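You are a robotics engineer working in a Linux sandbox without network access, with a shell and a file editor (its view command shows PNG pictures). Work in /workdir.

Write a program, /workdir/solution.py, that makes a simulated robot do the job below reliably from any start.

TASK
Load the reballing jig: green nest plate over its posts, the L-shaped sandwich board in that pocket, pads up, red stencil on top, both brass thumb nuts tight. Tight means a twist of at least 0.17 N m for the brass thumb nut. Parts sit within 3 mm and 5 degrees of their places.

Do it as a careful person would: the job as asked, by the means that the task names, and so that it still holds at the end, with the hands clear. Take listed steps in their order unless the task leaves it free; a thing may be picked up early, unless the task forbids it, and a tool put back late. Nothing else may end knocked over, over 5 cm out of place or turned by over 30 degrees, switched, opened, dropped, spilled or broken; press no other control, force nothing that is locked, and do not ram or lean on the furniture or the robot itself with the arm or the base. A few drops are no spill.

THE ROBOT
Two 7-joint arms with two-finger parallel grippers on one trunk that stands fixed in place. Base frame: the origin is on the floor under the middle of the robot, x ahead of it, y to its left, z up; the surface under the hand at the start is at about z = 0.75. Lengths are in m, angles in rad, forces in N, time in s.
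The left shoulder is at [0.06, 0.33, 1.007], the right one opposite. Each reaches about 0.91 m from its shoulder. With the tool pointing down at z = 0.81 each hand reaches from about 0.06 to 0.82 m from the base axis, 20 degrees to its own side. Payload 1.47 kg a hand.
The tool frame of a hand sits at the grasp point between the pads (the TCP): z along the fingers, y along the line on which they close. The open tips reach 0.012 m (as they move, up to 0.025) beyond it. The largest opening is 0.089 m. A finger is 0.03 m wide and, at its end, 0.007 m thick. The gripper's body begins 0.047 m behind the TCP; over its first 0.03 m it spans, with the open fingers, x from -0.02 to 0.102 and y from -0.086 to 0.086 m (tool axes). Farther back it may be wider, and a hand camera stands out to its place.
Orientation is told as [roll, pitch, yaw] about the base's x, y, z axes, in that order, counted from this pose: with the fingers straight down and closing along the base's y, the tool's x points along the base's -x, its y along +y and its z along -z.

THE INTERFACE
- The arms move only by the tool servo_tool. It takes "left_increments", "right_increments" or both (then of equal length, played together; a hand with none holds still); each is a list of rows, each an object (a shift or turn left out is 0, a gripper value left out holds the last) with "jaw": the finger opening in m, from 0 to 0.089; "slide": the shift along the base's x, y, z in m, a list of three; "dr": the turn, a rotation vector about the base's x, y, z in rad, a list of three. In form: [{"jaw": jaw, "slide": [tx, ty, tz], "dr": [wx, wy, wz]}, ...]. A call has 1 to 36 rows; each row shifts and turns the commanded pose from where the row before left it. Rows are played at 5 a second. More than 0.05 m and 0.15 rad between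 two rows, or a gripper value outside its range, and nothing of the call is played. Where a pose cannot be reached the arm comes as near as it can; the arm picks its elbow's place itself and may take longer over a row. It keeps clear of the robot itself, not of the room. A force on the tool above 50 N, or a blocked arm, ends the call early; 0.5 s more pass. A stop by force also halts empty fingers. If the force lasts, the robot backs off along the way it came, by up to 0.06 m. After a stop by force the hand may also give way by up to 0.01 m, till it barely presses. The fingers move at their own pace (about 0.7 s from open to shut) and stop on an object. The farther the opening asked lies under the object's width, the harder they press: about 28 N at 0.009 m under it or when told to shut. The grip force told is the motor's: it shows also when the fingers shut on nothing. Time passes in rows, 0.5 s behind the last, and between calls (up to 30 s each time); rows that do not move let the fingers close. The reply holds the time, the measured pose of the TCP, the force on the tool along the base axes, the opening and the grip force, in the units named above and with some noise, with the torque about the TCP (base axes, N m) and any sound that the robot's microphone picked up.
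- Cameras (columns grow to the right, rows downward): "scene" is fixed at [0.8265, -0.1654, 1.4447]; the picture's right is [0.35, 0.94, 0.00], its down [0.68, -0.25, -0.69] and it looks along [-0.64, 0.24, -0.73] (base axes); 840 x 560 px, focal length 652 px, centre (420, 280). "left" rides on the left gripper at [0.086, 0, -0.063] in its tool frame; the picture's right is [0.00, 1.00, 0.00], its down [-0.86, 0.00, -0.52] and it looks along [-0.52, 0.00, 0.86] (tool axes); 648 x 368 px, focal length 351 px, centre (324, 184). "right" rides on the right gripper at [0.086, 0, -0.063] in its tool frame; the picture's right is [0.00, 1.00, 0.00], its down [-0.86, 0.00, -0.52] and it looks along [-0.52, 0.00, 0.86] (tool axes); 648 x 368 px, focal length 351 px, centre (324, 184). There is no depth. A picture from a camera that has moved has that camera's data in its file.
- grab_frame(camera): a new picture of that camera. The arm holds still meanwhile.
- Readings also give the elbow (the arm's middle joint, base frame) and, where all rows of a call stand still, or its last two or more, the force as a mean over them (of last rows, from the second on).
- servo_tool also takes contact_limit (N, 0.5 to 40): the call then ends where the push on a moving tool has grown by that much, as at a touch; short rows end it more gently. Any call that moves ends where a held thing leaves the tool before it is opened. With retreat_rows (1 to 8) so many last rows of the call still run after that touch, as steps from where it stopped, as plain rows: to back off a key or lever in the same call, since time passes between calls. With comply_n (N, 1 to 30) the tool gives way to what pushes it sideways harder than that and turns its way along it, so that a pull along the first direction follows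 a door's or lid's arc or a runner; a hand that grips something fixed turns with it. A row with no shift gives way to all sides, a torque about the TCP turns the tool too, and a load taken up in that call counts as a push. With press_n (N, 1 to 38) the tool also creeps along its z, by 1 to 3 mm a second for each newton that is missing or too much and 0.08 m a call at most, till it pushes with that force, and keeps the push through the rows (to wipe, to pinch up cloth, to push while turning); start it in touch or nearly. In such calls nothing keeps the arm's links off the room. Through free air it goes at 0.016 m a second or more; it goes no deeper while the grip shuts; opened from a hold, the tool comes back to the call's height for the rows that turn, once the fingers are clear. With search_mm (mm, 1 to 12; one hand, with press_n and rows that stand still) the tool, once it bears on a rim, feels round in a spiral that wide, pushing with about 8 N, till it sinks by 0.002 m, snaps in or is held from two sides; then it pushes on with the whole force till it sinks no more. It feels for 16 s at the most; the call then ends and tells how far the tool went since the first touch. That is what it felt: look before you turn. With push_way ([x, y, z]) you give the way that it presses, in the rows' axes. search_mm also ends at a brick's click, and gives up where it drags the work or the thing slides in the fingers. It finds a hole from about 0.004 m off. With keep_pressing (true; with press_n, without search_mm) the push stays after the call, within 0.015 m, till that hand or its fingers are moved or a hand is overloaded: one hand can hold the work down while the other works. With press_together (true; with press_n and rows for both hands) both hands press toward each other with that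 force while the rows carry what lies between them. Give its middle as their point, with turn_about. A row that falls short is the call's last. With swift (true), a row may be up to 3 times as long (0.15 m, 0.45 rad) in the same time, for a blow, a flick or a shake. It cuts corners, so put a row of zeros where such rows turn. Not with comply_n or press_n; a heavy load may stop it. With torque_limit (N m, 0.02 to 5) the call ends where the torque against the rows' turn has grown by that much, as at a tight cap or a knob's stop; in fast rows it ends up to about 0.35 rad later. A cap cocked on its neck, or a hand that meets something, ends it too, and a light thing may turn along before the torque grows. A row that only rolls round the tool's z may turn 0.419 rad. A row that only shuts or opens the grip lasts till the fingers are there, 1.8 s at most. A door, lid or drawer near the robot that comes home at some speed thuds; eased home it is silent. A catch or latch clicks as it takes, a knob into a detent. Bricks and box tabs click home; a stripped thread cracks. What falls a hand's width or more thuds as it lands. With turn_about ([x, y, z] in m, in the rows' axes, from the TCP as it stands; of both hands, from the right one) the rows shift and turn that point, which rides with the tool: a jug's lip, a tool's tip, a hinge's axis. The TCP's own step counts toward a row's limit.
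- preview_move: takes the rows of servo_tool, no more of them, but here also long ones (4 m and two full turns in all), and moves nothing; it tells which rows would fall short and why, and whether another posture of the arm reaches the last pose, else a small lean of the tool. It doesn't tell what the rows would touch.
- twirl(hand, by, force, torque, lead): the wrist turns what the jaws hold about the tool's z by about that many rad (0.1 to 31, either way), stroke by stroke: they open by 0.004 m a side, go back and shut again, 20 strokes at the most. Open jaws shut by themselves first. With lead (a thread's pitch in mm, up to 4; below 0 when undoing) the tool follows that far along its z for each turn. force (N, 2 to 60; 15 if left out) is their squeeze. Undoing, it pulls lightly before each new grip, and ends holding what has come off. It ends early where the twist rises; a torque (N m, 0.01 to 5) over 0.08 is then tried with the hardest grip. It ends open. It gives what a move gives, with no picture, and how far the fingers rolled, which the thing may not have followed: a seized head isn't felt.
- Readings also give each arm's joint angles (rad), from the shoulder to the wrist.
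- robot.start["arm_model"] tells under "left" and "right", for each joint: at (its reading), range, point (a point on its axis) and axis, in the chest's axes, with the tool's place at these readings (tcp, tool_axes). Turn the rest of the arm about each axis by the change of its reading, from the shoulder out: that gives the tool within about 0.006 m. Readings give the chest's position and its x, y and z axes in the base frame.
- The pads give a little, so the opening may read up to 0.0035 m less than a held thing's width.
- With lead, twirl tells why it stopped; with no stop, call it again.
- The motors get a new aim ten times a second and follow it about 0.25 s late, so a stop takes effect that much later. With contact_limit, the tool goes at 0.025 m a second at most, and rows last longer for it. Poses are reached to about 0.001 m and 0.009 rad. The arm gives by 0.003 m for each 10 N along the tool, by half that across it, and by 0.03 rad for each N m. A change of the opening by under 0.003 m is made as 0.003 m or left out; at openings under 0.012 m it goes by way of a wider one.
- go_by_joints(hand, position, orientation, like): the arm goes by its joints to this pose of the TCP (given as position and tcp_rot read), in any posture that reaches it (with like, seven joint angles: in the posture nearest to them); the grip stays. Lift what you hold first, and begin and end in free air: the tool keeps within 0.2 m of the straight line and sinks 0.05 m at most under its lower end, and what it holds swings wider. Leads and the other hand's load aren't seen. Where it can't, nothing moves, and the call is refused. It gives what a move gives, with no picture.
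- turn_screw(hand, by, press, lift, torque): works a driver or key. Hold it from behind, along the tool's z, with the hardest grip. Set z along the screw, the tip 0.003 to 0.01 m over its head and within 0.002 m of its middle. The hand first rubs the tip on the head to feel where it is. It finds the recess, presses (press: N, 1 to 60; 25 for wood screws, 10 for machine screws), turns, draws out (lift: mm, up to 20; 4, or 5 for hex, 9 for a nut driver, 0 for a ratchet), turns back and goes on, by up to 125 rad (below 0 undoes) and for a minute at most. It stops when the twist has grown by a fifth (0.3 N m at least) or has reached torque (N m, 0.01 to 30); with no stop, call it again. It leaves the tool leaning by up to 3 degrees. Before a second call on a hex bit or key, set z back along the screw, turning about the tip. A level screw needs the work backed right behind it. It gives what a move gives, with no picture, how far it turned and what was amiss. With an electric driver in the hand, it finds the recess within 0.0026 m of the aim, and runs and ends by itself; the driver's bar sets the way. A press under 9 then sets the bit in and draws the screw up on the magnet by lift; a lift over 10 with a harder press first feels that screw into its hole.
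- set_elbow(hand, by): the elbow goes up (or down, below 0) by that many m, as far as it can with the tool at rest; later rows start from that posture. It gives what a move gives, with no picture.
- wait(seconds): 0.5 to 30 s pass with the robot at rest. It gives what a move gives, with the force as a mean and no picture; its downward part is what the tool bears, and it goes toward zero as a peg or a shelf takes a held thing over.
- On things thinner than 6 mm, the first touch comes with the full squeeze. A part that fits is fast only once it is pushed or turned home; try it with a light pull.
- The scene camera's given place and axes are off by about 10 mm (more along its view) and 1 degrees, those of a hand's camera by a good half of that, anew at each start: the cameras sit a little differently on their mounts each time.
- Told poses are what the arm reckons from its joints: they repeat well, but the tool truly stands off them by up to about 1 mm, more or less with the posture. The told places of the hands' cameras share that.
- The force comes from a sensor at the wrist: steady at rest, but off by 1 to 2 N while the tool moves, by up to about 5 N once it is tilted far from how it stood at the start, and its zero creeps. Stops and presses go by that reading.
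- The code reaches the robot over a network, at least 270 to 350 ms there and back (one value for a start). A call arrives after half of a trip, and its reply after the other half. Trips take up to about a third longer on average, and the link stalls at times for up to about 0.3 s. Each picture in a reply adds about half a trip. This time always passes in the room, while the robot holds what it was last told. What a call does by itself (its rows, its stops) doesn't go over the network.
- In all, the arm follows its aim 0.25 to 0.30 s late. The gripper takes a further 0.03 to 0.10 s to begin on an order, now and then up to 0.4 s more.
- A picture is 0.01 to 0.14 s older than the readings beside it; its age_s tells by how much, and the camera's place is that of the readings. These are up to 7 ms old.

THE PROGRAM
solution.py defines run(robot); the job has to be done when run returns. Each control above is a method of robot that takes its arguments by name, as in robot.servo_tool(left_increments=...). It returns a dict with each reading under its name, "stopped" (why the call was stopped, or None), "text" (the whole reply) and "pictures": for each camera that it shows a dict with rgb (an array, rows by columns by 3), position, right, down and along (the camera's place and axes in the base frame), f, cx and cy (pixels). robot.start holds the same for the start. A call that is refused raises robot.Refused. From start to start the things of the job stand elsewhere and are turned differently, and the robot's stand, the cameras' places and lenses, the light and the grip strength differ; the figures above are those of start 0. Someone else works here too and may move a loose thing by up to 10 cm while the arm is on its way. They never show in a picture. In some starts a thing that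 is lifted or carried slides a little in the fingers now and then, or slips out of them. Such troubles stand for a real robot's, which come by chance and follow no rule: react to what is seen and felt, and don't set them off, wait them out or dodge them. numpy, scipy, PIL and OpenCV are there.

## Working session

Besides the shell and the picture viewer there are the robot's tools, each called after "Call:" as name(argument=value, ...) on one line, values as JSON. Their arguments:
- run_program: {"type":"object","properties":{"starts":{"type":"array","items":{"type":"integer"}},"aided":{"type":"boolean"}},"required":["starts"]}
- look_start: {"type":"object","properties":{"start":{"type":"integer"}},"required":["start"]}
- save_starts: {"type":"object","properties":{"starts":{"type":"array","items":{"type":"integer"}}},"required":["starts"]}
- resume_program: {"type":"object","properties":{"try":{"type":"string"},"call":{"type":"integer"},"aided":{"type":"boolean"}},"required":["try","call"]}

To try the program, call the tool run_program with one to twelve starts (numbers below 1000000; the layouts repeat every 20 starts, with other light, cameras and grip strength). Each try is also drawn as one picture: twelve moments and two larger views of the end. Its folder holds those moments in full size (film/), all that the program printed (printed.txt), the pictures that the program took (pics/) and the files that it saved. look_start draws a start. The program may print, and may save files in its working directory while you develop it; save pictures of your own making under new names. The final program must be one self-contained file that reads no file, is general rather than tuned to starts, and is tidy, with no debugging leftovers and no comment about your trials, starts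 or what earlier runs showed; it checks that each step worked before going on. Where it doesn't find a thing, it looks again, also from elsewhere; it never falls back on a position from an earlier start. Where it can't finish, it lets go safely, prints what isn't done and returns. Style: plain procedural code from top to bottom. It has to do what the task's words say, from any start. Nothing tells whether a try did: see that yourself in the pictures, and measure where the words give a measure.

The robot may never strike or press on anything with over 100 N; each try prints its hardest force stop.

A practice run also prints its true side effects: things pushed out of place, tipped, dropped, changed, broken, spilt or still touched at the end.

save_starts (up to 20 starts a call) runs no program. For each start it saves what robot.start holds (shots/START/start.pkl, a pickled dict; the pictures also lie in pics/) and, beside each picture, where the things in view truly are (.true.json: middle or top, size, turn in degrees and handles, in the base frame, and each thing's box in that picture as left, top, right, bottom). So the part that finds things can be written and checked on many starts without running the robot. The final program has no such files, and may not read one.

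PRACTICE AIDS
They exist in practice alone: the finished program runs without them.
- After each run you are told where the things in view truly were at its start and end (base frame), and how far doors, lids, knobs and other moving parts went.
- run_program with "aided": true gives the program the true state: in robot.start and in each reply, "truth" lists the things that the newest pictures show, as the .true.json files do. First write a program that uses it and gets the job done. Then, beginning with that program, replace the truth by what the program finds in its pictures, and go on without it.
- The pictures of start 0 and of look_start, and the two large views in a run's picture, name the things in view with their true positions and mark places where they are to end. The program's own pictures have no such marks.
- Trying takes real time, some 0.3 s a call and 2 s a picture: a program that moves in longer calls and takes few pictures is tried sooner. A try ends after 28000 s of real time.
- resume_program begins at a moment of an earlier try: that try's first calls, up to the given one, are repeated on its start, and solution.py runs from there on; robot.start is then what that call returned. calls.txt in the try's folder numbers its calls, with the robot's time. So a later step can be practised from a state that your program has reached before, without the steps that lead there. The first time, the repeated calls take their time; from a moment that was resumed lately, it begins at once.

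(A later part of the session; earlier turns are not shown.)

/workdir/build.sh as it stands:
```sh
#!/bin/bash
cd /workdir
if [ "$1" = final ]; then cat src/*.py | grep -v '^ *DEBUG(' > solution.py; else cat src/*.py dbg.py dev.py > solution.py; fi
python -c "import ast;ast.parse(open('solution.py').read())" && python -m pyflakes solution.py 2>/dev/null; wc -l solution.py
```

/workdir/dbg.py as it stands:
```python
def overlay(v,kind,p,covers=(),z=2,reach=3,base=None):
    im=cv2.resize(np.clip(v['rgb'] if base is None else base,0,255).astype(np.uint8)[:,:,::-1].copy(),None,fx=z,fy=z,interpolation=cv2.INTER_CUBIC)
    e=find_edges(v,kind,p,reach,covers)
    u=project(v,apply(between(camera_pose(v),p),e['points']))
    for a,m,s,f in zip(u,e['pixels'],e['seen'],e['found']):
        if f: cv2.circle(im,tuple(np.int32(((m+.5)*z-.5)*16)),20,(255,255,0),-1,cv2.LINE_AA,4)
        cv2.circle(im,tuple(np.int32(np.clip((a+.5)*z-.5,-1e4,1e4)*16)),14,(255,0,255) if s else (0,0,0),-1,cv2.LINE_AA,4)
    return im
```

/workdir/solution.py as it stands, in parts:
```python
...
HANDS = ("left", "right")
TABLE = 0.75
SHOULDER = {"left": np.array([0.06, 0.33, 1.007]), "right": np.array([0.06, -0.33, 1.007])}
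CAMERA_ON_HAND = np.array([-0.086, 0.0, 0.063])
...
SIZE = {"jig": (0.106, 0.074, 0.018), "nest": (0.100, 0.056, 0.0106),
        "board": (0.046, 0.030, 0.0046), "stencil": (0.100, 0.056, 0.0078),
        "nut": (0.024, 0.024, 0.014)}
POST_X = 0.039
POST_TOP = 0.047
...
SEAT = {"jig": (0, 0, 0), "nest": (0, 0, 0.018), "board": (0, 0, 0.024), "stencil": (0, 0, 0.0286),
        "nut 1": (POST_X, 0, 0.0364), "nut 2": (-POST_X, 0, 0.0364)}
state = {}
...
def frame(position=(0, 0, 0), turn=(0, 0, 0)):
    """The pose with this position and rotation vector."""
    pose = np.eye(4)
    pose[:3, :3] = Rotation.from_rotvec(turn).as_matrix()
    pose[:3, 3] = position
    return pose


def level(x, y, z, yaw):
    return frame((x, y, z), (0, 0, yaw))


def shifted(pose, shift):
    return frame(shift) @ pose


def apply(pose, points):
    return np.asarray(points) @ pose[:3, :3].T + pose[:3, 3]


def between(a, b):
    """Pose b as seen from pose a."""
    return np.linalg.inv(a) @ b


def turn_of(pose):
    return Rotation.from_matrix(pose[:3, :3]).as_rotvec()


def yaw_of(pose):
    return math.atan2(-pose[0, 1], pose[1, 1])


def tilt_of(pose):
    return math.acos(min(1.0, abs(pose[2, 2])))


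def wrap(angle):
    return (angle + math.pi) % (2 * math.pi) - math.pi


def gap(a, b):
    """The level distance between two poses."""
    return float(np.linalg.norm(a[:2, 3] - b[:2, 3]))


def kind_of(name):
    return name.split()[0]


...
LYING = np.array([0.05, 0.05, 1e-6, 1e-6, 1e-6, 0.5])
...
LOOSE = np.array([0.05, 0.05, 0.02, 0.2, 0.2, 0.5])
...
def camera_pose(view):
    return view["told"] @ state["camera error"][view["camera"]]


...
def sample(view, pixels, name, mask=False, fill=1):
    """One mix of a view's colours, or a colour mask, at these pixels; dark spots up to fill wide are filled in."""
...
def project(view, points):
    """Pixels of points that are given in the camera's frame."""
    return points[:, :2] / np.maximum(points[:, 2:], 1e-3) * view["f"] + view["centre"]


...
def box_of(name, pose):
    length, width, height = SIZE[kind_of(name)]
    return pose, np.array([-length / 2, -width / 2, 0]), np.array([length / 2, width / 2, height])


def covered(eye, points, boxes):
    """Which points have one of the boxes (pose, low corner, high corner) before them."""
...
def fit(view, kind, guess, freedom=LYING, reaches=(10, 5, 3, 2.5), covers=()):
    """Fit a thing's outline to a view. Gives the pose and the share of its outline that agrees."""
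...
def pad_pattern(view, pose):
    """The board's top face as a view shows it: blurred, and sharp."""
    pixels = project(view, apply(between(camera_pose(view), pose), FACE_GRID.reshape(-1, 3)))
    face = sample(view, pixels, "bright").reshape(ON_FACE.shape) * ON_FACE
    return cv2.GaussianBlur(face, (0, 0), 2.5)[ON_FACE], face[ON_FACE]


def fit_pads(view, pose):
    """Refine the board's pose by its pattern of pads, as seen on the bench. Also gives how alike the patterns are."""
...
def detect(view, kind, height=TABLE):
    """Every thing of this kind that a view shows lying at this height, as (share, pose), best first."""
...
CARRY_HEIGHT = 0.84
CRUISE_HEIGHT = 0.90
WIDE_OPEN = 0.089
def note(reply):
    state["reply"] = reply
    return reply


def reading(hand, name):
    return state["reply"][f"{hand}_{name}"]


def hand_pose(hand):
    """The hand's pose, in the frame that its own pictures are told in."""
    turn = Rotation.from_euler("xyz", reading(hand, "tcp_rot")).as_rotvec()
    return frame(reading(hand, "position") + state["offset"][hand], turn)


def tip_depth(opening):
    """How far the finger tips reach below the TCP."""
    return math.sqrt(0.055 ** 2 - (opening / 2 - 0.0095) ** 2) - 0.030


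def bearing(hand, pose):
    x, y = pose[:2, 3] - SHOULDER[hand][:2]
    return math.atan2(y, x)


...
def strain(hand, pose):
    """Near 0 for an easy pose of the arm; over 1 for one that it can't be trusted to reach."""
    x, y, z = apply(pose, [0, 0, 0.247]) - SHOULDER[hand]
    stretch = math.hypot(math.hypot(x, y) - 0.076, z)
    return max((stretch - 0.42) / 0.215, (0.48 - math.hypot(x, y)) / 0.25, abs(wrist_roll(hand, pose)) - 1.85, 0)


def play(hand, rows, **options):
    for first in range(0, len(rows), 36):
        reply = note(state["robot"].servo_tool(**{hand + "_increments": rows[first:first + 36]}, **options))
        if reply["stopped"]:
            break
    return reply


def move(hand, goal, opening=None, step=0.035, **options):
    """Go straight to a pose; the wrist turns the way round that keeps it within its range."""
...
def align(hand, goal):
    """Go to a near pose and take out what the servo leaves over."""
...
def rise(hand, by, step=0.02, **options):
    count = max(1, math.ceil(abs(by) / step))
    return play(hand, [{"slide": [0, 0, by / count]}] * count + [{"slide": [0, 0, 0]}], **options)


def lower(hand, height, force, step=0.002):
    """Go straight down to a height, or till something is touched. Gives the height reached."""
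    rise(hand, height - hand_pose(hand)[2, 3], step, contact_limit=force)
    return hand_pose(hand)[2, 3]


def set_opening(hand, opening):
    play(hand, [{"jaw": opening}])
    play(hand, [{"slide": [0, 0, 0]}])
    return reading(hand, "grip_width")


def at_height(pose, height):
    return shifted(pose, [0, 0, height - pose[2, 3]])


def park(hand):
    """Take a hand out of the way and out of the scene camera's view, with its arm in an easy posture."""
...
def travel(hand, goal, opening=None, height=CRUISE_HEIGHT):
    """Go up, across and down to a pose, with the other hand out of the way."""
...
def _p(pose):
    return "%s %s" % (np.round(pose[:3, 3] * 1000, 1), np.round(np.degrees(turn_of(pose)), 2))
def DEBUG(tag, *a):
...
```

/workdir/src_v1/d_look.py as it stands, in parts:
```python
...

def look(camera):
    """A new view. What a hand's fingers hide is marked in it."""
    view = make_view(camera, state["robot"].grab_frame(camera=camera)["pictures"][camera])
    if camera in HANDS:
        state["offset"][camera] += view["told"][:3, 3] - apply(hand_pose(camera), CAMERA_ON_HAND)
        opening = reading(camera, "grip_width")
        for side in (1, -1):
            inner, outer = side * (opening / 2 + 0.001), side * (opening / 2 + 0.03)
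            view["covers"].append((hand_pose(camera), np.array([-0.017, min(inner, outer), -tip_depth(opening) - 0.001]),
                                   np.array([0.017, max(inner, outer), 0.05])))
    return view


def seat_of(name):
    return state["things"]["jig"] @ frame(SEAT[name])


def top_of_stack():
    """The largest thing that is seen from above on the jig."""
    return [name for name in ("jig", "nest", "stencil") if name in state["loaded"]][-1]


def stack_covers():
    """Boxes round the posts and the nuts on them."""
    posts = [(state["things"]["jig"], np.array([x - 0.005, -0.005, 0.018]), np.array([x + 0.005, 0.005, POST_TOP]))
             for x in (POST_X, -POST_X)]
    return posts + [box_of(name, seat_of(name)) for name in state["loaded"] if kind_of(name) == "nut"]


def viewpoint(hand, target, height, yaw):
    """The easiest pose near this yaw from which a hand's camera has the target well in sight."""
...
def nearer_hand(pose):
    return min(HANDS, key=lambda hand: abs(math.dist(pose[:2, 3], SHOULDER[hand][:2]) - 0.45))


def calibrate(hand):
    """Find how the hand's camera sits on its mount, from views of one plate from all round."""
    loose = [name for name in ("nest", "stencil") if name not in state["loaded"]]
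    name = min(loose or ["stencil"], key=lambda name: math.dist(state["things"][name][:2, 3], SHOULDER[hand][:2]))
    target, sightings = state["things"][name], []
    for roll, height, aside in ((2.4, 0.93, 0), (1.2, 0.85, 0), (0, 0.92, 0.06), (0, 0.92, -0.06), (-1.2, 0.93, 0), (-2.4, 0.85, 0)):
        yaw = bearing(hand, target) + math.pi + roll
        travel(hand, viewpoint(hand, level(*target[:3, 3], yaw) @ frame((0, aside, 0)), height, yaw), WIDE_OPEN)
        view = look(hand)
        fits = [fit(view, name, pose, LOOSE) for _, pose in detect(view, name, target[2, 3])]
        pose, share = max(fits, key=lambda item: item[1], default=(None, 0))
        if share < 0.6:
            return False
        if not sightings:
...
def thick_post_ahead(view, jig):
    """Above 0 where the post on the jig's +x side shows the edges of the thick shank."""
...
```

View /workdir/v/a.png

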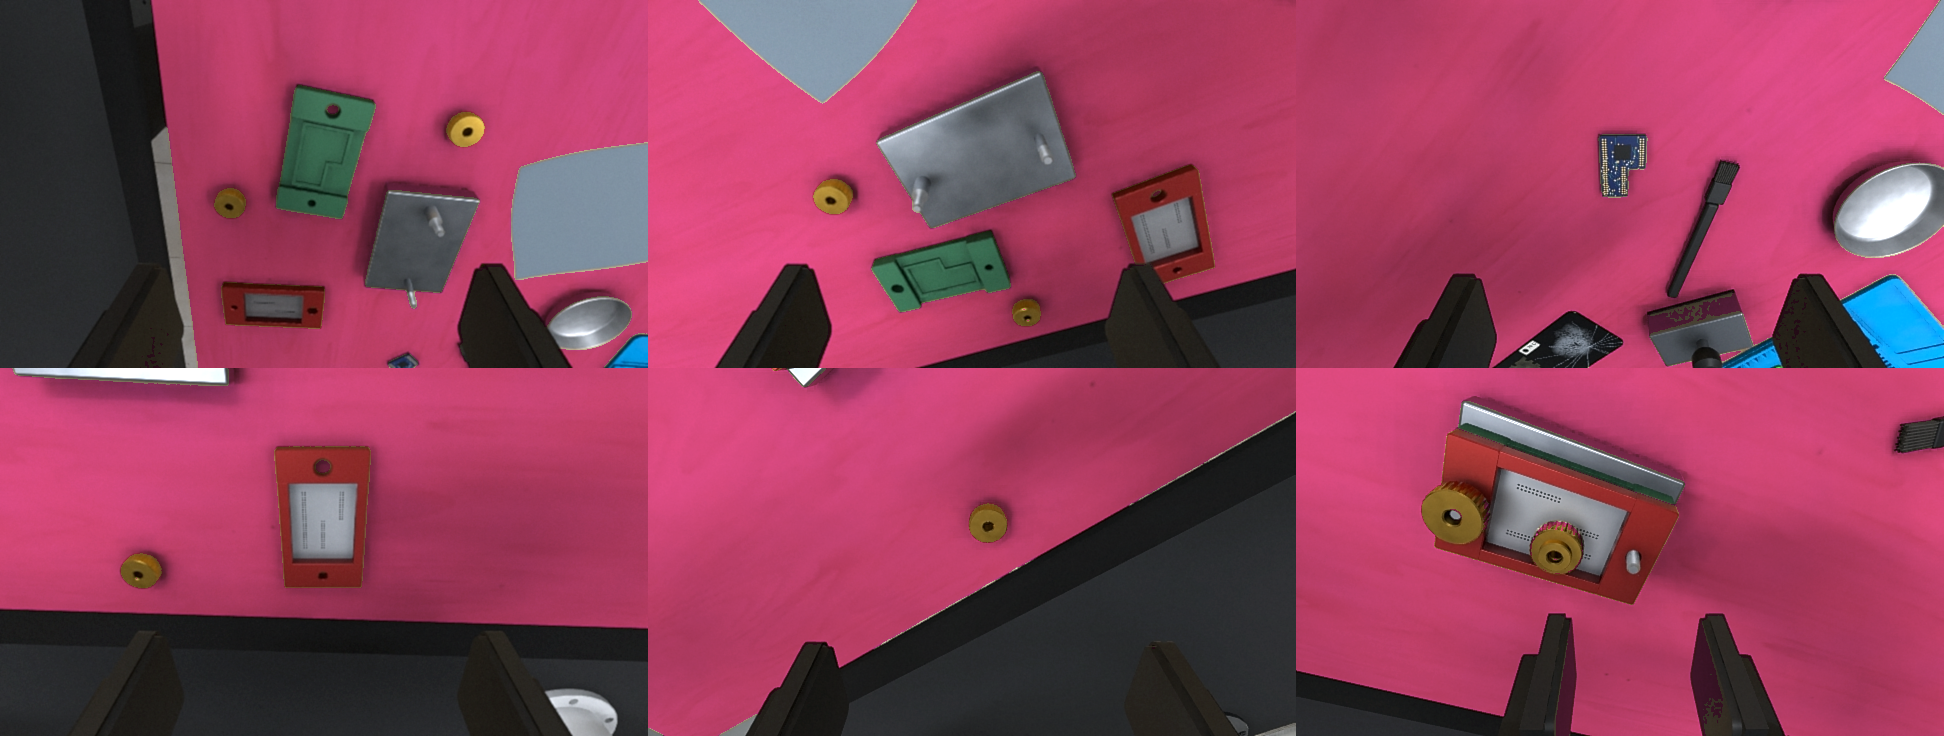

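```bash
cd /workdir; python - <<'E'
p='src/d_look.py'; s=open(p).read()
s=s.replace('''def look(camera):
    """A new view. What a hand's fingers hide is marked in it."""''','''GRID_STEP = 0.004
BENCH_GRID = np.array([[(x, y, TABLE) for y in np.arange(-0.56, 0.56, GRID_STEP)] for x in np.arange(0.12, 0.92, GRID_STEP)])


def look(camera):
    """A new view. What a hand's fingers hide is marked in it, and the bare bench that it shows is remembered."""''')
s=s.replace('''                                   np.array([0.017, max(inner, outer), 0.05])))
    return view
''','''                                   np.array([0.017, max(inner, outer), 0.05])))
        pixels = project(view, apply(np.linalg.inv(camera_pose(view)), BENCH_GRID.reshape(-1, 3)))
        inside = (pixels > 0).all(axis=1) & (pixels < view["rgb"].shape[1::-1]).all(axis=1)
        state["bare"] |= (inside & (sample(view, pixels, "bench", True) > 0.9)).reshape(BENCH_GRID.shape[:2])
    return view
''')
s=s.replace('''def stack_covers():
    """Boxes round the posts and the nuts on them."""
    posts = [(state["things"]["jig"], np.array([x - 0.005, -0.005, 0.018]), np.array([x + 0.005, 0.005, POST_TOP]))
             for x in (POST_X, -POST_X)]
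    return posts + [box_of(name, seat_of(name)) for name in state["loaded"] if kind_of(name) == "nut"]
''','''def stack_covers(jig):
    """Boxes round the posts and the nuts on them."""
    posts = [(jig, np.array([x - 0.005, -0.005, 0.018]), np.array([x + 0.005, 0.005, POST_TOP])) for x in (POST_X, -POST_X)]
    return posts + [box_of(name, jig @ frame(SEAT[name])) for name in state["loaded"] if kind_of(name) == "nut"]
''')
s=s.replace('''    loose = [name for name in ("nest", "stencil") if name not in state["loaded"]]
    name = min(loose or ["stencil"], key=lambda name: math.dist(state["things"][name][:2, 3], SHOULDER[hand][:2]))
    target, sightings = state["things"][name], []
''','''    plates = {name: state["things"][name] for name in ("nest", "stencil") if name not in state["loaded"]}
    plates = plates or {"stencil": seat_of("stencil")}
    name = min(plates, key=lambda name: math.dist(plates[name][:2, 3], SHOULDER[hand][:2]) + 10 * tilt_of(plates[name]))
    target, sightings = plates[name], []
''')
open(p,'w').write(s)
E
cat > src/e_find.py <<'E'


# ---------------------------------------------------------------- finding things

def appearance(name):
    """The kind of outline by which a thing is seen from above, and where that lies in the thing's frame."""
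    return (top_of_stack(), frame(SEAT[top_of_stack()])) if name == "jig" else (kind_of(name), np.eye(4))


def lies_flat(pose):
    return abs(pose[2, 3] - TABLE) < 0.003 and tilt_of(pose) < 0.05


def sightings(view, name, askew=False):
    """Where a view shows a loose thing like the named one, the likeliest first: flat on the bench, or askew and higher."""
    kind, offset = appearance(name)
    eye = camera_pose(view)[:3, 3]
    mounted = [(pose, low - 0.008, high + 0.008) for pose, low, high in
               (box_of(other, seat_of(other)) for other in state["loaded"] if kind_of(other) == kind == "nut")]
    kit = [pose for other, pose in state["things"].items() if other != name]
    if askew:
        seen = [item for height in (0.005, 0.018, 0.032) for item in detect(view, kind, TABLE + height, LOOSE)]
    else:
        seen = detect(view, kind, TABLE + offset[2, 3])
    found = []
    for share, pose in seen:
        share -= 2 * max(0, min((gap(pose, other) for other in kit), default=0) - 0.2)
        if view["camera"] == "scene":
            share -= 0.2 * sum(other == kind and gap(pose, place) < 0.03 for other, place in state["doubted"])
        if share > 0.45 and pose[2, 3] > TABLE - 0.005 and not covered(eye, pose[None, :3, 3], mounted)[0]:
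            found.append((share, pose @ np.linalg.inv(offset)))
    poses = [pose for _, pose in sorted(found, key=lambda item: -item[0])]
    for other, place in state["things"].items():
        if other != name and kind_of(other) == kind == "nut" and other not in state["loaded"]:
            if len(poses) > 1 and not askew:
                poses.pop(int(np.argmin([gap(pose, place) for pose in poses])))
            else:
                poses = [pose for pose in poses if gap(pose, place) > (0.03 if view["camera"] == "scene" else 0.012)]
    return poses


def record(name, pose):
    """Keep a new pose. The jig's outline doesn't tell its ends apart, so they stay as they were."""
    before = state["things"].get(name)
    if name == "jig" and before is not None and abs(wrap(yaw_of(pose) - yaw_of(before))) > math.pi / 2:
        pose = pose @ level(0, 0, 0, math.pi)
    state["things"][name] = pose


def take_stock(view, names):
    """Record the named things that a view shows. Gives the names that it doesn't."""
    missing = []
    for name in names:
        poses = sightings(view, name) or name != "jig" and view["camera"] in HANDS and sightings(view, name, askew=True)
        if poses:
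            record(name, poses[0])
        else:
            missing.append(name)
    return missing


def survey(names):
    """Find the named things from afar: by the scene camera, then by the hands' cameras from several places."""
    for hand in HANDS:
        park(hand)
    missing = take_stock(look("scene"), names)
    DEBUG("survey", names, missing, [_p(state["things"][name]) for name in names if name not in missing])
    middle = state["things"].get("jig", frame((0.5, 0, TABLE)))
    for x, y in ((0, 0), (-0.08, 0.15), (-0.08, -0.15), (0.08, 0.15), (0.08, -0.15), (-0.05, 0.3), (-0.05, -0.3)):
        for roll in (-1.6, 1.6):
            if not missing:
                return
            target = shifted(middle, (x, y, 0))
            hand = nearer_hand(target)
            travel(hand, viewpoint(hand, target, 0.95, bearing(hand, target) + math.pi + roll), WIDE_OPEN)
            missing = take_stock(look(hand), missing)
    if missing:
        raise RuntimeError("I can't find the " + " or the ".join(missing))


def prepare(hand):
    """Calibrate a hand's camera before its first use."""
    for _ in range(5):
        if hand in state["calibrated"]:
            return
        if calibrate(hand):
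            state["calibrated"].add(hand)
        else:
            survey([name for name in ("nest", "stencil") if name not in state["loaded"]] or ["jig"])
    raise RuntimeError(f"I can't calibrate the {hand} camera")


def measure(view, name, covers=()):
    """Update a thing from a hand's view. Gives how far it lies from where it was known, or None if it isn't seen."""
    kind, offset = appearance(name)
    before = state["things"][name]
    fits = []
    for guess in [before] + sorted(sightings(view, name), key=lambda pose: gap(pose, before))[:1]:
        hidden = list(covers) + (stack_covers(guess) if name == "jig" else [])
        flat = level(*guess[:2, 3], TABLE, yaw_of(guess))
        fits.append(fit(view, kind, flat @ offset, LYING, (12, 6, 3, 2.5), hidden))
    pose, share = max(fits, key=lambda item: item[1])
    if name != "jig" and share < 0.8:
        for guess in [before] + sightings(view, name, askew=True)[:3]:
            tilted, agreed = fit(view, kind, guess, LOOSE, (6, 3, 2.5))
            if agreed > share + 0.15 and tilted[2, 3] > TABLE - 0.002:
                pose, share = tilted, agreed
    DEBUG("measure", kind, view, pose, share, between(before @ offset, pose))
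    if share < 0.6:
        return None
    record(name, pose @ np.linalg.inv(offset))
    corner = np.array(SIZE[kind]) / 2 * (kind != "nut")
    return max(gap(pose, before), math.dist(apply(state["things"][name], corner), apply(before, corner)))


def locate(hand, name, yaw):
    """Look at a thing from above, and look for it anew till it is where it is expected."""
    prepare(hand)
    for attempt in range(8):
        expected = state["things"][name]
        height, turn = ((CRUISE_HEIGHT, 0), (0.86, 0.6))[attempt % 2]
        travel(hand, viewpoint(hand, expected, height, yaw + turn), WIDE_OPEN)
        moved = measure(look(hand), name)
        if moved is not None and moved < 0.04:
            return
        if moved is None and attempt % 2:
            state["doubted"].append((appearance(name)[0], expected))
            survey([name])
    raise RuntimeError(f"I can't make out the {name}")


def inspect_jig():
    """Measure the jig. While it is bare, also tell its thick post from its thin one."""
    hand, vote = nearer_hand(state["things"]["jig"]), 0.0
    for turn in (0.3, 0.9, -0.5, -1.2):
        locate(hand, "jig", bearing(hand, state["things"]["jig"]) + math.pi + turn)
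        if top_of_stack() != "jig":
            return
        travel(hand, viewpoint(hand, state["things"]["jig"], CARRY_HEIGHT, yaw_of(hand_pose(hand))))
        view = look(hand)
        if measure(view, "jig") is not None:
            vote += thick_post_ahead(view, state["things"]["jig"])
        if abs(vote) > 0.7:
            break
    DEBUG("vote", vote)
    if vote < 0:
        state["things"]["jig"] = state["things"]["jig"] @ level(0, 0, 0, math.pi)


def distance_to(name, pose, points):
    """The level distance from points to a thing in this pose; below 0 inside it."""
    local = abs(apply(np.linalg.inv(pose), points)[..., :2])
    if kind_of(name) == "nut":
        return np.linalg.norm(local, axis=-1) - SIZE["nut"][0] / 2
    outside = local - np.array(SIZE[kind_of(name)][:2]) / 2
    return np.linalg.norm(np.maximum(outside, 0), axis=-1) + np.minimum(outside.max(axis=-1), 0)


def on_bench():
    """The things of the kit that aren't on the jig, and the jig."""
    return {name: pose for name, pose in state["things"].items() if name == "jig" or name not in state["loaded"]}


def footprint(name, yaw):
    """Points round the origin that a thing turned like this takes up, with the fingers beside it."""
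    length, width, _ = SIZE[kind_of(name)]
    half = (0.032, 0.032) if kind_of(name) == "nut" else (length / 2 + 0.008, width / 2 + 0.022)
    return apply(level(0, 0, 0, yaw), [(x, y, 0) for x in np.linspace(-half[0], half[0], 15)
                                       for y in np.linspace(-half[1], half[1], 15)])


def free_places(name, pose, others):
    """Poses on the bare bench, turned like this pose and nearest to it first, that keep clear of the others."""
    free = state["bare"].copy()
    for other, place in on_bench().items():
        free |= (distance_to(other, place, BENCH_GRID) < 0.012) & lies_flat(place)
    free = cv2.morphologyEx(np.uint8(free), cv2.MORPH_CLOSE, np.ones((2, 2), np.uint8))
    for other, place in others:
        free[distance_to(other, place, BENCH_GRID) < 0.003] = 0
    brush = np.zeros((51, 51), np.uint8)
    cv2.fillConvexPoly(brush, cv2.convexHull(np.int32(np.round(footprint(name, yaw_of(pose))[:, 1::-1] / GRID_STEP)) + 25), 1)
    points = BENCH_GRID[cv2.erode(free, brush, borderValue=0) > 0]
    return (level(*point, yaw_of(pose)) for point in points[np.argsort(np.linalg.norm(points - pose[:3, 3], axis=1))])
E
cat > src/f_handle.py <<'E'


# ---------------------------------------------------------------- picking up and setting down

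# Where a thing is gripped along its x, how wide it is there, and how far over its underside the tips stay.
GRIP = {"jig": (0.0, 0.074, 0.004), "nest": (0.0, 0.055, 0.001), "stencil": (0.0, 0.0556, 0.001),
        "board": (0.009, 0.030, 0.0008), "nut": (0.0, 0.024, 0.004)}
JAW_PLAY = 0.012
SQUEEZE = 0.010
LEANS = (0, 0.12, -0.12, 0.24, -0.24, 0.36, -0.36)


def grips(name, leans):
    """The poses in which a hand can hold a thing, in the thing's frame. A lean is a turn about the closing line."""
    x, width, tips = GRIP[kind_of(name)]
    count = 24 if kind_of(name) == "nut" else 2
    return [level(x, 0, tips + 0.015 * abs(math.sin(lean)), 2 * math.pi * k / count) @ frame(turn=(0, lean, 0))
            @ frame((0, 0, tip_depth(width))) for k in range(count) for lean in leans]


def finger_room(name, pose):
    """The least level distance from the open fingers of a hand in this pose to another thing that stands in their way."""
    inner = (GRIP[kind_of(name)][1] + JAW_PLAY) / 2
    points = apply(pose, [(x, side * y, 0) for x in np.linspace(-0.015, 0.015, 5)
                          for y in (inner, inner + 0.01) for side in (1, -1)])
    others = {other: place for other, place in state["things"].items() if other != name and other in on_bench()}
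    if state["things"][name][2, 3] > TABLE + 0.015:
        others = {post: seat_of(post) for post in ("nut 1", "nut 2")}
    return min((distance_to(other, place, points).min() for other, place in others.items()), default=1.0)


def choose_grip(name, goal, leans=(0,)):
    """The hand and grip that best suit both ends of the way, with the camera over the low, known part of the bench."""
    pose = state["things"][name]
    middle = np.mean([place[:2, 3] for place in state["things"].values()], axis=0) - [0.05, 0]
    options = []
    for hand in HANDS:
        for grip in grips(name, leans):
            start = pose @ grip
            end = goal @ grip
            if kind_of(name) == "nut":
                end = level(*goal[:3, 3], bearing(hand, goal) + math.pi) @ level(0, 0, 0, -yaw_of(grip)) @ grip
            strains = [strain(hand, at_height(place, CARRY_HEIGHT)) for place in (start, end)]
            if max(strains) > 1:
                continue
            outreach = math.dist(apply(start, CAMERA_ON_HAND)[:2], middle) - math.dist(start[:2, 3], middle)
            crowding = max(0, 0.008 - finger_room(name, start))
            failures = sum(gap(start, place) < 0.02 and abs(wrap(yaw_of(start) - yaw_of(place))) < 0.5
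                           for place in state["failed grips"])
            cost = sum(value ** 3 for value in strains) + 12 * outreach + 400 * crowding + 3 * failures + 15 * tilt_of(grip)
            options.append((cost, hand, grip))
    return min(options, key=lambda option: option[0], default=(0, None, None))[1:]


def holds(hand, name):
    return abs(reading(hand, "grip_width") - GRIP[kind_of(name)][1] + 0.001) < 0.004 and reading(hand, "grasp_force") > 8


def grasp(hand, name, grip):
    """Shut the fingers on a loose thing. Gives its pose in the hand, or None."""
    _, width, tips = GRIP[kind_of(name)]
    opening = width + JAW_PLAY
    sag = tip_depth(width) - tip_depth(opening)
    clear = 0.05 if name == "jig" or state["things"][name][2, 3] > TABLE + 0.003 else 0.022
    if not travel(hand, shifted(state["things"][name] @ grip, [0, 0, clear]), opening):
        state["failed grips"].append(state["things"][name] @ grip)
        return None
    moved = measure(look(hand), name)
    if moved is None or moved > 0.01:
        return None
    goal = state["things"][name] @ grip
    align(hand, shifted(goal, [0, 0, clear - 0.008]))
    touch = goal[2, 3] - tips - sag
    short = lower(hand, touch - 0.005, 3.0, 0.0015) - touch
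    DEBUG("touch", short, reading(hand, "contact_force"))
    if short > max(0.003, SIZE[kind_of(name)][2] - 0.004):
        print(f"Something is under the fingers beside the {name}.")
        state["failed grips"].append(goal)
        return None
    rise(hand, sag + (tips if abs(short) < 0.003 else max(tips - short, 0.0005)))
    set_opening(hand, width - SQUEEZE)
    DEBUG("gripped", reading(hand, "grip_width"), reading(hand, "grasp_force"), reading(hand, "contact_force"))
    view = look(hand)
    if not holds(hand, name) or measure(view, name) is None and lies_flat(state["things"][name]):
        print(f"The fingers didn't get hold of the {name}.")
        state["failed grips"].append(goal)
        set_opening(hand, opening)
        return None
    if name == "board":
        state["pads"] = pad_pattern(view, state["things"][name])
    held = between(hand_pose(hand), state["things"][name])
    if kind_of(name) == "nut":
        held = held @ level(0, 0, 0, -yaw_of(held))
    DEBUG("held", _p(held))
    return held


def lost(hand, name):
    """Note that a thing has left the fingers: it is looked for under them first."""
    print(f"The {name} has slipped out of the fingers.")
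    state["things"][name] = level(*hand_pose(hand)[:2, 3], TABLE, yaw_of(state["things"][name]))
    state["holding"] = None
    rise(hand, max(0.01, CARRY_HEIGHT - hand_pose(hand)[2, 3]))


def release(hand, name):
    set_opening(hand, GRIP[kind_of(name)][1] + 0.008)
    state["holding"] = None
    rise(hand, max(0.02, CARRY_HEIGHT - 0.01 - hand_pose(hand)[2, 3]))


def others_than(name):
    return [(other, place) for other, place in on_bench().items() if other != name]


def set_down(place=None):
    """Lay what is held on the bench: at this place, or else at a free one nearby."""
    hand, name, held = state["holding"]
    taken = others_than(name)
    for _ in range(5):
        if place is None:
            near = free_places(name, hand_pose(hand) @ held, taken)
            place = next((pose for pose in near if strain(hand, pose @ np.linalg.inv(held)) < 0.9), state["things"][name])
        if kind_of(name) == "nut":
            place = level(*place[:3, 3], bearing(hand, place) + math.pi)
        goal = place @ np.linalg.inv(held)
        travel(hand, shifted(goal, [0, 0, 0.03]), height=CARRY_HEIGHT)
        if not holds(hand, name):
            return lost(hand, name)
        if lower(hand, goal[2, 3] - 0.012, 4.0) < goal[2, 3] + 0.005:
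            break
        taken.append((name, place))
        place = None
    state["things"][name] = level(*(hand_pose(hand) @ held)[:2, 3], TABLE, yaw_of(hand_pose(hand) @ held))
    release(hand, name)


def take(name, goal, leans=(0,)):
    """Look at a loose thing, grip it in a way that also suits the goal, and lift it. Tells whether it is held."""
    hand, grip = choose_grip(name, goal, leans)
    if hand is None:
        return False
    held = grasp(hand, name, grip) if locate_for(hand, name, grip) else None
    if held is None:
        return False
    state["holding"] = hand, name, held
    if name != "jig":
        rise(hand, max(CARRY_HEIGHT - hand_pose(hand)[2, 3], 0.035), 0.015)
    if not holds(hand, name):
        lost(hand, name)
    return state["holding"] is not None


def locate_for(hand, name, grip):
    """Locate a thing with the hand that is to grip it. Tells whether it still lies about as it was known."""
    before = state["things"][name]
    locate(hand, name, yaw_of(before @ grip))
    change = between(before, state["things"][name])
    return gap(before, state["things"][name]) < 0.04 and abs(yaw_of(change)) < 0.4 and lies_flat(before) == lies_flat(state["things"][name])


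def in_both_reaches(pose):
    return all(strain(hand, level(*pose[:2, 3], CARRY_HEIGHT, bearing(hand, pose) + math.pi)) < 0.97 for hand in HANDS)


def move_aside(name, keep_clear=()):
    """Lay a loose thing flat at a free place that both hands reach."""
    places = free_places(name, state["things"][name], others_than(name) + list(keep_clear))
    place = next((pose for pose in places if in_both_reaches(shifted(pose, [0.02, 0, 0]))), None)
    if place is None or choose_grip(name, place, LEANS)[0] is None:
        raise RuntimeError(f"I can't get at the {name}")
    if take(name, place, LEANS):
        set_down(place)


def bring_jig_near():
    """Slide the jig toward the robot, no farther than needed for both hands to work over it."""
    for _ in range(8):
        jig = state["things"]["jig"]
        if all(choose_reach(seat_of(name)) for name in SEAT) and in_both_reaches(shifted(jig, [-0.005, 0, 0])):
            return
        place = next((pose for pose in free_places("jig", jig, []) if in_both_reaches(pose)
                      and all(choose_reach(pose @ frame(seat)) for seat in SEAT.values())), None)
        if place is None:
            break
        way = [shifted(jig, part * (place[:3, 3] - jig[:3, 3])) for part in (0.5, 1)]
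        swept = np.vstack([footprint("jig", yaw_of(jig)) + pose[:3, 3] for pose in way])
        blockers = [other for other, pose in others_than("jig") if distance_to(other, pose, swept).min() < -0.008]
        DEBUG("jig to", _p(place), blockers)
        if blockers:
            move_aside(blockers[0], [("jig", pose) for pose in way])
        elif take("jig", place, LEANS):
            hand, _, held = state["holding"]
            move(hand, place @ np.linalg.inv(held), step=0.004, contact_limit=20)
            state["things"]["jig"] = hand_pose(hand) @ held
            release(hand, "jig")
            inspect_jig()
    raise RuntimeError("I can't bring the jig within reach")


def choose_reach(pose):
    return any(strain(hand, level(*pose[:2, 3], CARRY_HEIGHT, bearing(hand, pose) + math.pi)) < 0.97 for hand in HANDS)
E
cat > src/g_load.py <<'E'


# ---------------------------------------------------------------- loading the jig

TORQUE = 0.23
PITCH = 1.0
# A nut slips this far over its post before the thread takes it.
NUT_LEAD_IN = 0.0045


def pose_in_hand(view, hand, name, held):
    """Measure how a thing sits in the fingers; None if it can't be made out."""
    kind = kind_of(name)
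    pitch = 0.02 if kind == "nut" else 0.1
    pose, _ = fit(view, kind, hand_pose(hand) @ held, np.array([0.005, 1e-6, 0.002, 1e-6, pitch, 1e-6]), (20, 10, 5))
    pose, share = fit(view, kind, pose, np.array([0.005, 0.001, 0.002, 1e-6, pitch, 0.01]), (3, 2.5))
    if name == "board":
        pose, share = fit_pads(view, pose)
    DEBUG("in hand", name, view, pose, share, between(hand_pose(hand), pose))
    return between(hand_pose(hand), pose) if share > 0.6 else None


def seated_hand(hand, name, held):
    """The hand's pose that puts a held thing in its seat."""
    seat = seat_of(name)
    if kind_of(name) == "nut":
        return level(*seat[:3, 3], bearing(hand, seat) + math.pi) @ frame(-held[:3, 3])
    return seat @ np.linalg.inv(held)


def bring_over(height):
    """Carry what is held to just over its seat, with its underside at this height on the jig. Tells whether it is there."""
    hand, name, held = state["holding"]
    aside = -0.03 if kind_of(name) == "nut" else 0.018
    travel(hand, at_height(seated_hand(hand, name, held) @ frame((aside, 0, 0)), CARRY_HEIGHT), height=CARRY_HEIGHT)
    for attempt in range(7):
        if not holds(hand, name):
            return False
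        view = look(hand)
        held = pose_in_hand(view, hand, name, held)
        if held is None:
            print(f"The {name} doesn't sit well in the fingers.")
            return False
        state["holding"] = hand, name, held
        pose, low, high = box_of(name, hand_pose(hand) @ held)
        moved = measure(view, "jig", [(pose, low - 0.002, high + 0.002)])
        if attempt == 0 and (moved is None or moved > 0.02):
            print("The jig isn't where it was.")
            return False
        goal = shifted(seated_hand(hand, name, held), [0, 0, height - SEAT[name][2]])
        if tilt_of(goal) > 0.25 or strain(hand, goal) > 1.05:
            return False
        if gap(goal, hand_pose(hand)) < 0.0006 and np.linalg.norm(turn_of(between(goal, hand_pose(hand)))) < 0.015:
            break
        if attempt == 0:
            move(hand, at_height(goal, CARRY_HEIGHT))
        align(hand, goal)
    return holds(hand, name)


def insert():
    """Lower what is held into its seat, or a nut onto the start of its thread. Tells whether it went in."""
    hand, name, _ = state["holding"]
    nut = kind_of(name) == "nut"
    end = POST_TOP - NUT_LEAD_IN if nut else SEAT[name][2]
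    for attempt in range(3):
        if not bring_over(0.029 if name == "board" else POST_TOP + 0.003):
            return False
        home = seated_hand(hand, name, state["holding"][2])[2, 3] - SEAT[name][2] + end
        short = lower(hand, home - 0.004, 4.0 if nut else 10.0, 0.001 if nut else 0.0015) - home
        DEBUG("lowered", name, short, reading(hand, "contact_force"), reading(hand, "moment"), state["reply"]["stopped"])
        if short > 0.0015 and holds(hand, name) and (nut or attempt and short > 0.01):
            play(hand, [{"slide": [0, 0, 0]}] * 2, press_n=8, search_mm=3)
            DEBUG("searched", hand_pose(hand)[2, 3] - home, [line for line in state["reply"]["text"].split("\n") if "touch" in line or "stopped" in line])
            short = (hand_pose(hand)[2, 3] if nut else lower(hand, home - 0.004, 10.0, 0.0015)) - home
        if not holds(hand, name):
            return False
        if short < (0.0015 if nut else 0.003):
            return True
        print(f"The {name} stopped {1000 * short:.0f} mm short.")
    return False


def is_seated(hand, name):
    """Look whether a part lies flat in its seat."""
    view = look(hand)
    seat, covers = seat_of(name), stack_covers(state["things"]["jig"])
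    if kind_of(name) == "nut":
        pose, share = fit(view, "nut", seat, np.array([0.0003, 0.0003, 0.01, 1e-6, 1e-6, 1e-6]), (16, 8, 3, 2.5))
    else:
        pose, share = fit(view, name, seat, LYING if name == "board" else LOOSE, covers=covers)
    if name == "board":
        pose, share = fit_pads(view, pose)
    off = between(seat, pose)
    DEBUG("seated", name, view, pose, share, off, covers)
    return share > 0.5 and gap(seat, pose) < 0.002 and abs(off[2, 3]) < 0.0015 and np.linalg.norm(turn_of(off)) < 0.04


def centre_on_post(hand, name):
    """Put the open fingers round a nut on its post, with the wrist in the middle of its range."""
    x, width, _ = GRIP["nut"]
    held = frame((0, 0, -0.006 - tip_depth(width)))
    move(hand, at_height(seated_hand(hand, name, held), hand_pose(hand)[2, 3]) if gap(seat_of(name), hand_pose(hand)) > 0.004
         else level(*hand_pose(hand)[:3, 3], bearing(hand, seat_of(name)) + math.pi), width + JAW_PLAY)
    pose, low, high = box_of(name, seat_of(name))
    measure(look(hand), "jig", [(pose, low - 0.002, high + 0.007)])
    align(hand, seated_hand(hand, name, held))


def screw_down(hand, name):
    """Turn a nut that stands on its post till it is tight. Tells whether it is, and sits on the stencil."""
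    set_opening(hand, GRIP["nut"][1] + JAW_PLAY)
    state["holding"] = None
    for _ in range(8):
        centre_on_post(hand, name)
        reply = note(state["robot"].twirl(hand=hand, by=13, force=20, torque=TORQUE, lead=PITCH))
        DEBUG("twirl", _p(hand_pose(hand)), reply["fingers rolled"], reply["strokes"], reply["stopped"], [line for line in reply["text"].split("\n") if "sound" in line])
        if "nothing" in (reply["stopped"] or ""):
            break
        if "torque asked for" in (reply["stopped"] or ""):
            centre_on_post(hand, name)
            rise(hand, 0.015)
            return is_seated(hand, name)
    return False


def mount(name):
    """Put a part in its place on the jig, with new tries where it slips, jams or is moved."""
    for attempt in range(12):
        if not lies_flat(state["things"][name]) or choose_grip(name, seat_of(name))[0] is None:
            move_aside(name)
            state["jig checked"] = False
            continue
        if not take(name, seat_of(name)):
            continue
        hand = state["holding"][0]
        if insert():
            state["things"][name] = seat_of(name)
            if kind_of(name) == "nut":
                done = screw_down(hand, name)
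            else:
                release(hand, name)
                done = is_seated(hand, name)
            if done:
                state["loaded"].append(name)
                print(f"The {name} is in its place.")
                return
            print(f"The {name} doesn't sit right.")
        elif holds(hand, name):
            set_down()
        else:
            lost(hand, name)
        locate(hand, name, bearing(hand, state["things"][name]) + math.pi)
        if lies_flat(state["things"][name]):
            inspect_jig()
            bring_jig_near()
    raise RuntimeError(f"I can't get the {name} into its place")


def pair_nuts():
    """Give each post the nut that lies nearer to it."""
    things = state["things"]
    kept, swapped = (gap(things[a], seat_of("nut 1")) ** 2 + gap(things[b], seat_of("nut 2")) ** 2
                     for a, b in (("nut 1", "nut 2"), ("nut 2", "nut 1")))
    if swapped < kept:
        things["nut 1"], things["nut 2"] = things["nut 2"], things["nut 1"]


def run(robot):
    state.update({"robot": robot, "reply": robot.start, "things": {}, "loaded": ["jig"], "holding": None,
                  "doubted": [], "failed grips": [], "parked": set(), "calibrated": set(),
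                  "bare": np.zeros(BENCH_GRID.shape[:2], bool), "offset": {hand: np.zeros(3) for hand in HANDS},
                  "camera error": {camera: np.eye(4) for camera in HANDS + ("scene",)}})
    try:
        survey(["nest", "stencil", "jig", "board", "nut 1", "nut 2"])
        for hand in HANDS:
            prepare(hand)
        inspect_jig()
        bring_jig_near()
        for name in ("nest", "board", "stencil"):
            mount(name)
        pair_nuts()
        for name in ("nut 1", "nut 2"):
            mount(name)
    except (RuntimeError, robot.Refused) as trouble:
        print("Stopped:", trouble)
        if state["holding"]:
            set_down()
    for hand in HANDS:
        park(hand)
    undone = [name for name in SEAT if name not in state["loaded"]]
    print("Not done: " + ", ".join(undone) if undone else "The jig is loaded and both nuts are tight.")
E
./build.sh; python - <<'E'
exec(open('/workdir/solution.py').read())
print('ok')
E
```

```text
1195 solution.py
ok
```

Call:
run_program(starts=[20,25])

```text
start 20: the program ran to its end; ended at 480 s after 267 calls; force stops 0; side effects: none; picture: runs/012_start20/film.png
truly, at the start (base frame, m): green nest plate middle [0.326, 0.09, 0.755], turned -95.0 degrees; sandwich board middle [0.456, -0.174, 0.752], turned -45.0 degrees; red stencil middle [0.296, -0.083, 0.754], turned -177.0 degrees; brass thumb nut middle [0.257, 0.042, 0.757], turned -71.0 degrees; brass thumb nut middle [0.425, 0.125, 0.757], turned 32.0 degrees; board brush middle [0.54, -0.178, 0.753], turned 121.0 degrees; drinking glass middle [0.512, 0.305, 0.793], turned 90.0 degrees; reballing jig middle [0.415, 0.02, 0.774], turned -90.0 degrees; press weight middle [0.615, -0.24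, 0.776], turned 66.0 degrees; steel parts dish middle [0.615, -0.065, 0.758], turned 90.0 degrees; battery charger plug middle [0.58, 0.39, 0.806], turned 0.0 degrees; polishing cloth middle [0.564, 0.056, 0.75], its own corners [[0.649, 0.016, 0.751], [0.603, 0.136, 0.75], [0.482, 0.096, 0.751], [0.528, -0.024, 0.75]], 100% lying open; old phone screen middle [0.56, -0.385, 0.751], turned 90.0 degrees; battery charger cord middle [0.655, 0.293, 0.759]; blunt opening shim middle [0.737, -0.23, 0.754], turned 90.0 degrees; spare battery middle [0.695, 0.225, 0.752], turned 86.0 degrees
truly, at the end (base frame, m): green nest plate middle [0.415, 0.02, 0.773], turned -90.0 degrees; sandwich board middle [0.415, 0.024, 0.778], turned -89.0 degrees; red stencil middle [0.296, -0.083, 0.754], turned -177.0 degrees; brass thumb nut middle [0.257, 0.042, 0.757], turned -71.0 degrees; brass thumb nut middle [0.425, 0.125, 0.757], turned 32.0 degrees; drinking glass middle [0.512, 0.305, 0.793], turned 90.0 degrees; battery charger plug middle [0.58, 0.39, 0.806], turned 0.0 degrees; old phone screen middle [0.56, -0.385, 0.751], turned 90.0 degrees
h -0.0053 [0.1, 0.1, 0.1]
[330] gripped 0.0199 0.1 [0.1, 0.1, -0.3]
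The fingers didn't get hold of the board.
[345] #47 measure board right [415.6  29.3 784.3] [10.04 -2.64 89.79] share 0.81 | [10.8 -0.6 -1.5] [  2.42 -10.54  -1.43]
[348] #48 measure board right [415.5  24.9 776.3] [ 4.31 -2.32 90.04] share 0.82 | [-5.5 -0.6 -7.3] [-3.44  3.86  0.17]
[350] #49 measure board right [416.1  29.6 784. ] [ 9.81 -3.64 89.61] share 0.79 | [ 5.3 -0.4  7.4] [ 2.65 -4.35 -0.31]
[353] #50 measure board right [416.5  28.3 782. ] [ 9.83 -2.85 89.33] share 0.77 | [-1.6 -0.5 -1.8] [ 0.49  0.47 -0.34]
[368] touch -0.0038 [-0.9, 0.1, 1.1]
[372] gripped 0.0204 0.0 [-0.2, 0.6, 0.0]
The fingers didn't get hold of the board.
[378] #51 measure board right [416.4  30.  784.8] [ 7.5  -6.2  89.42] share 0.75 | [2.1 0.3 2.5] [-3.6  -0.65  0.35]
[381] #52 measure board right [416.1  27.6 781.4] [ 7.77 -2.72 89.47] share 0.74 | [-2.9  0.2 -2.9] [ 2.37  2.05 -0.2 ]
[392] touch -0.0037 [-0.7, 0.4, 1.0]
[396] gripped 0.0199 0.0 [0.1, 0.5, -0.2]
The fingers didn't get hold of the board.
[413] #53 measure board left [419.5  27.9 750. ] [-0.   -0.   87.34] share 0.52 | [ -3.3  -5.1 -31. ] [-3.37  6.61 -2.27]
[416] #54 measure board left [417.7  21.1 781.5] [ 2.93  2.17 92.19] share 0.83 | [-6.4 -1.6  0.9] [0.14 6.27 2.43]
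[419] #55 measure board left [416.7  26.1 772.6] [10.48 -8.39 90.46] share 0.59 | [ 5.   0.4 -9. ] [ -2.11 -11.5   -1.05]
[421] #56 measure board left [418.6  24.7 750. ] [-0.   -0.   86.99] share 0.54 | [  3.3  -2.7 -31.4] [-3.24  0.4  -5.23]
[424] #57 measure board left [416.4  22.6 778.2] [ 3.99 -2.11 90.78] share 0.85 | [ 1.5  1.1 -3.3] [-2.11 -3.39 -1.29]
[428] #58 measure board left [415.2  19.3 783.7] [ 0.06  2.48 91.67] share 0.65 | [-2.9  1.4  5.6] [0.49 5.42 0.79]
[437] touch -0.0055 [-0.1, 0.2, -0.3]
[441] gripped 0.0204 0.1 [0.1, 0.0, -0.6]
The fingers didn't get hold of the board.
[448] #59 measure board left [414.9  14.2 792.6] [-0.48  4.78 92.05] share 0.67 | [-5.3  0.7  8.7] [1.13 1.78 0.41]
[450] #60 measure board left [415.3  18.9 786.6] [-0.2   3.41 91.76] share 0.74 | [ 5.  -0.8 -5.6] [-0.7  -1.04 -0.31]
[465] touch -0.0056 [0.1, 0.1, -0.4]
[469] gripped 0.0199 0.0 [0.1, 0.2, -0.5]
The fingers didn't get hold of the board.
Stopped: I can't get the board into its place
Not done: board, stencil, nut 1, nut 2
camera left [ 8.8 -1.3 11.5] [-0.43  0.02 -0.42] [0.0009 0.0005 0.0011]
camera right [ 6.6  0.7 -0.8] [-0.36  0.27  0.66] [-0.0001  0.0008  0.0002]

start 25: the program ran to its end; ended at 883 s after 336 calls; force stops 0; side effects: none; picture: runs/012_start25/film.png
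truly, at the start (base frame, m): green nest plate middle [0.618, 0.205, 0.755], turned 124.0 degrees; sandwich board middle [0.587, -0.018, 0.752], turned -135.0 degrees; red stencil middle [0.667, -0.13, 0.754], turned -5.0 degrees; brass thumb nut middle [0.641, -0.224, 0.757], turned 81.0 degrees; brass thumb nut middle [0.58, 0.11, 0.757], turned -68.0 degrees; reballing jig middle [0.715, 0.02, 0.774], turned -90.0 degrees
truly, at the end (base frame, m): green nest plate middle [0.674, 0.006, 0.773], turned -90.0 degrees; red stencil middle [0.674, 0.006, 0.783], turned -90.0 degrees; brass thumb nut middle [0.674, -0.032, 0.794], turned -9.0 degrees; brass thumb nut middle [0.674, 0.046, 0.794], turned -22.0 degrees
truly, parts that move: second right small parts cabinet drawer slides from 0 (shut) to 125 (open) mm: 0 at the start, 0 to 0 on the way, 0 at the end; third right small parts cabinet drawer slides from 0 (shut) to 125 (open) mm: 0 at the start, 0 to 0 on the way, 0 at the end
[ 641.6 -222.8  750. ] [ 0.   -0.   86.14] share 0.88 | [ 0.2 -0.2  0. ] [-0. -0. -0.]
[668] #69 measure nut right [ 641.4 -222.4  750. ] [ 0.   -0.   86.14] share 0.86 | [ 0.4  0.2 -0. ] [ 0. -0.  0.]
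[674] touch 0.0012 [-0.4, -0.2, 0.4]
[678] gripped 0.0241 24.8 [-0.1, -0.4, -0.3]
[678] #70 measure nut right [ 641.5 -222.3  750. ] [ -0.     0.   101.53] share 0.87 | [ 0. -0.  0.] [-0.    0.   15.39]
[678] held [  0.1  -0.5 -30.4] [0.11 0.06 0.  ]
[683] #71 in hand nut 2 right [704.5 -19.8 810.3] [   0.41   -0.96 -154.29] share 0.89 | [ -0.9  -0.5 -29.4] [0.11 0.13 0.  ]
[683] #72 measure stencil right [675.4   8.6 779. ] [ 0.    0.   89.86] share 1.00 | [ 1.9  0.2 -0. ] [-0.   -0.    0.05]
[687] #73 in hand nut 2 right [674.7 -30.9 798.1] [   0.61    0.14 -153.72] share 0.88 | [  0.   -0.3 -29.9] [0.11 0.34 0.  ]
[687] #74 measure stencil right [675.4   8.8 779. ] [ 0.    0.   89.91] share 1.00 | [0.1 0.  0. ] [ 0.   -0.    0.05]
[689] #75 in hand nut 2 right [675.2 -30.4 800.9] [  -0.06   -0.34 -154.18] share 0.86 | [  0.1  -0.3 -30. ] [0.11 0.01 0.  ]
[689] #76 measure stencil right [675.4   8.7 779. ] [ 0.    0.   89.95] share 1.00 | [-0.  -0.1  0. ] [ 0.   -0.    0.04]
[693] lowered nut 2 0.0007 [0.0, 0.0, 0.1] [0.01, -0.02, -0.01] stopped in row 12 (right hand): the force on the tool changed by as much as was asked; the commanded pose now lies on the row's line, as far along as the tool got
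[697] #77 measure stencil right [675.4   8.5 779. ] [ 0.   -0.   89.73] share 1.00 | [-0.2  0.  -0. ] [-0.    0.   -0.23]
[747] twirl [674.9 -30.8 815.7] [  -0.17   -1.08 -179.27] 13.003 6 None []
[749] #78 measure stencil right [675.4   8.6 779. ] [-0.   -0.   89.76] share 1.00 | [ 0.1 -0.  -0. ] [-0.    0.    0.03]
[804] twirl [674.8 -30.3 815.6] [  -0.35   -0.81 -179.28] 13.003 6 None []
[806] #79 measure stencil right [675.5   8.4 779. ] [ 0.   -0.   89.63] share 1.00 | [-0.2 -0.1 -0. ] [ 0.   -0.   -0.13]
[867] twirl [674.9 -31.3 816.4] [ 0.05  0.04 88.01] 11.711 7 the twist at the wrist rose to the torque asked for []
[872] #80 measure stencil right [675.5   8.2 779. ] [-0.  -0.  89.8] share 1.00 | [-0.1  0.   0. ] [-0.    0.    0.17]
[875] #81 seated nut 2 right [675.3 -30.8 787.4] [-0.  -0.  89.8] share 0.63 | [0.  0.1 0.4] [-0.  0.  0.]
The nut 2 is in its place.
The jig is loaded and both nuts are tight.
camera left [ -2.5   0.3 -10.2] [ 0.5   0.05 -0.05] [ 0.0014 -0.0003  0.0011]
camera right [-4.4 -2.8 -0.6] [-0.01  0.01  0.22] [0.0011 0.0002 0.0002]
```

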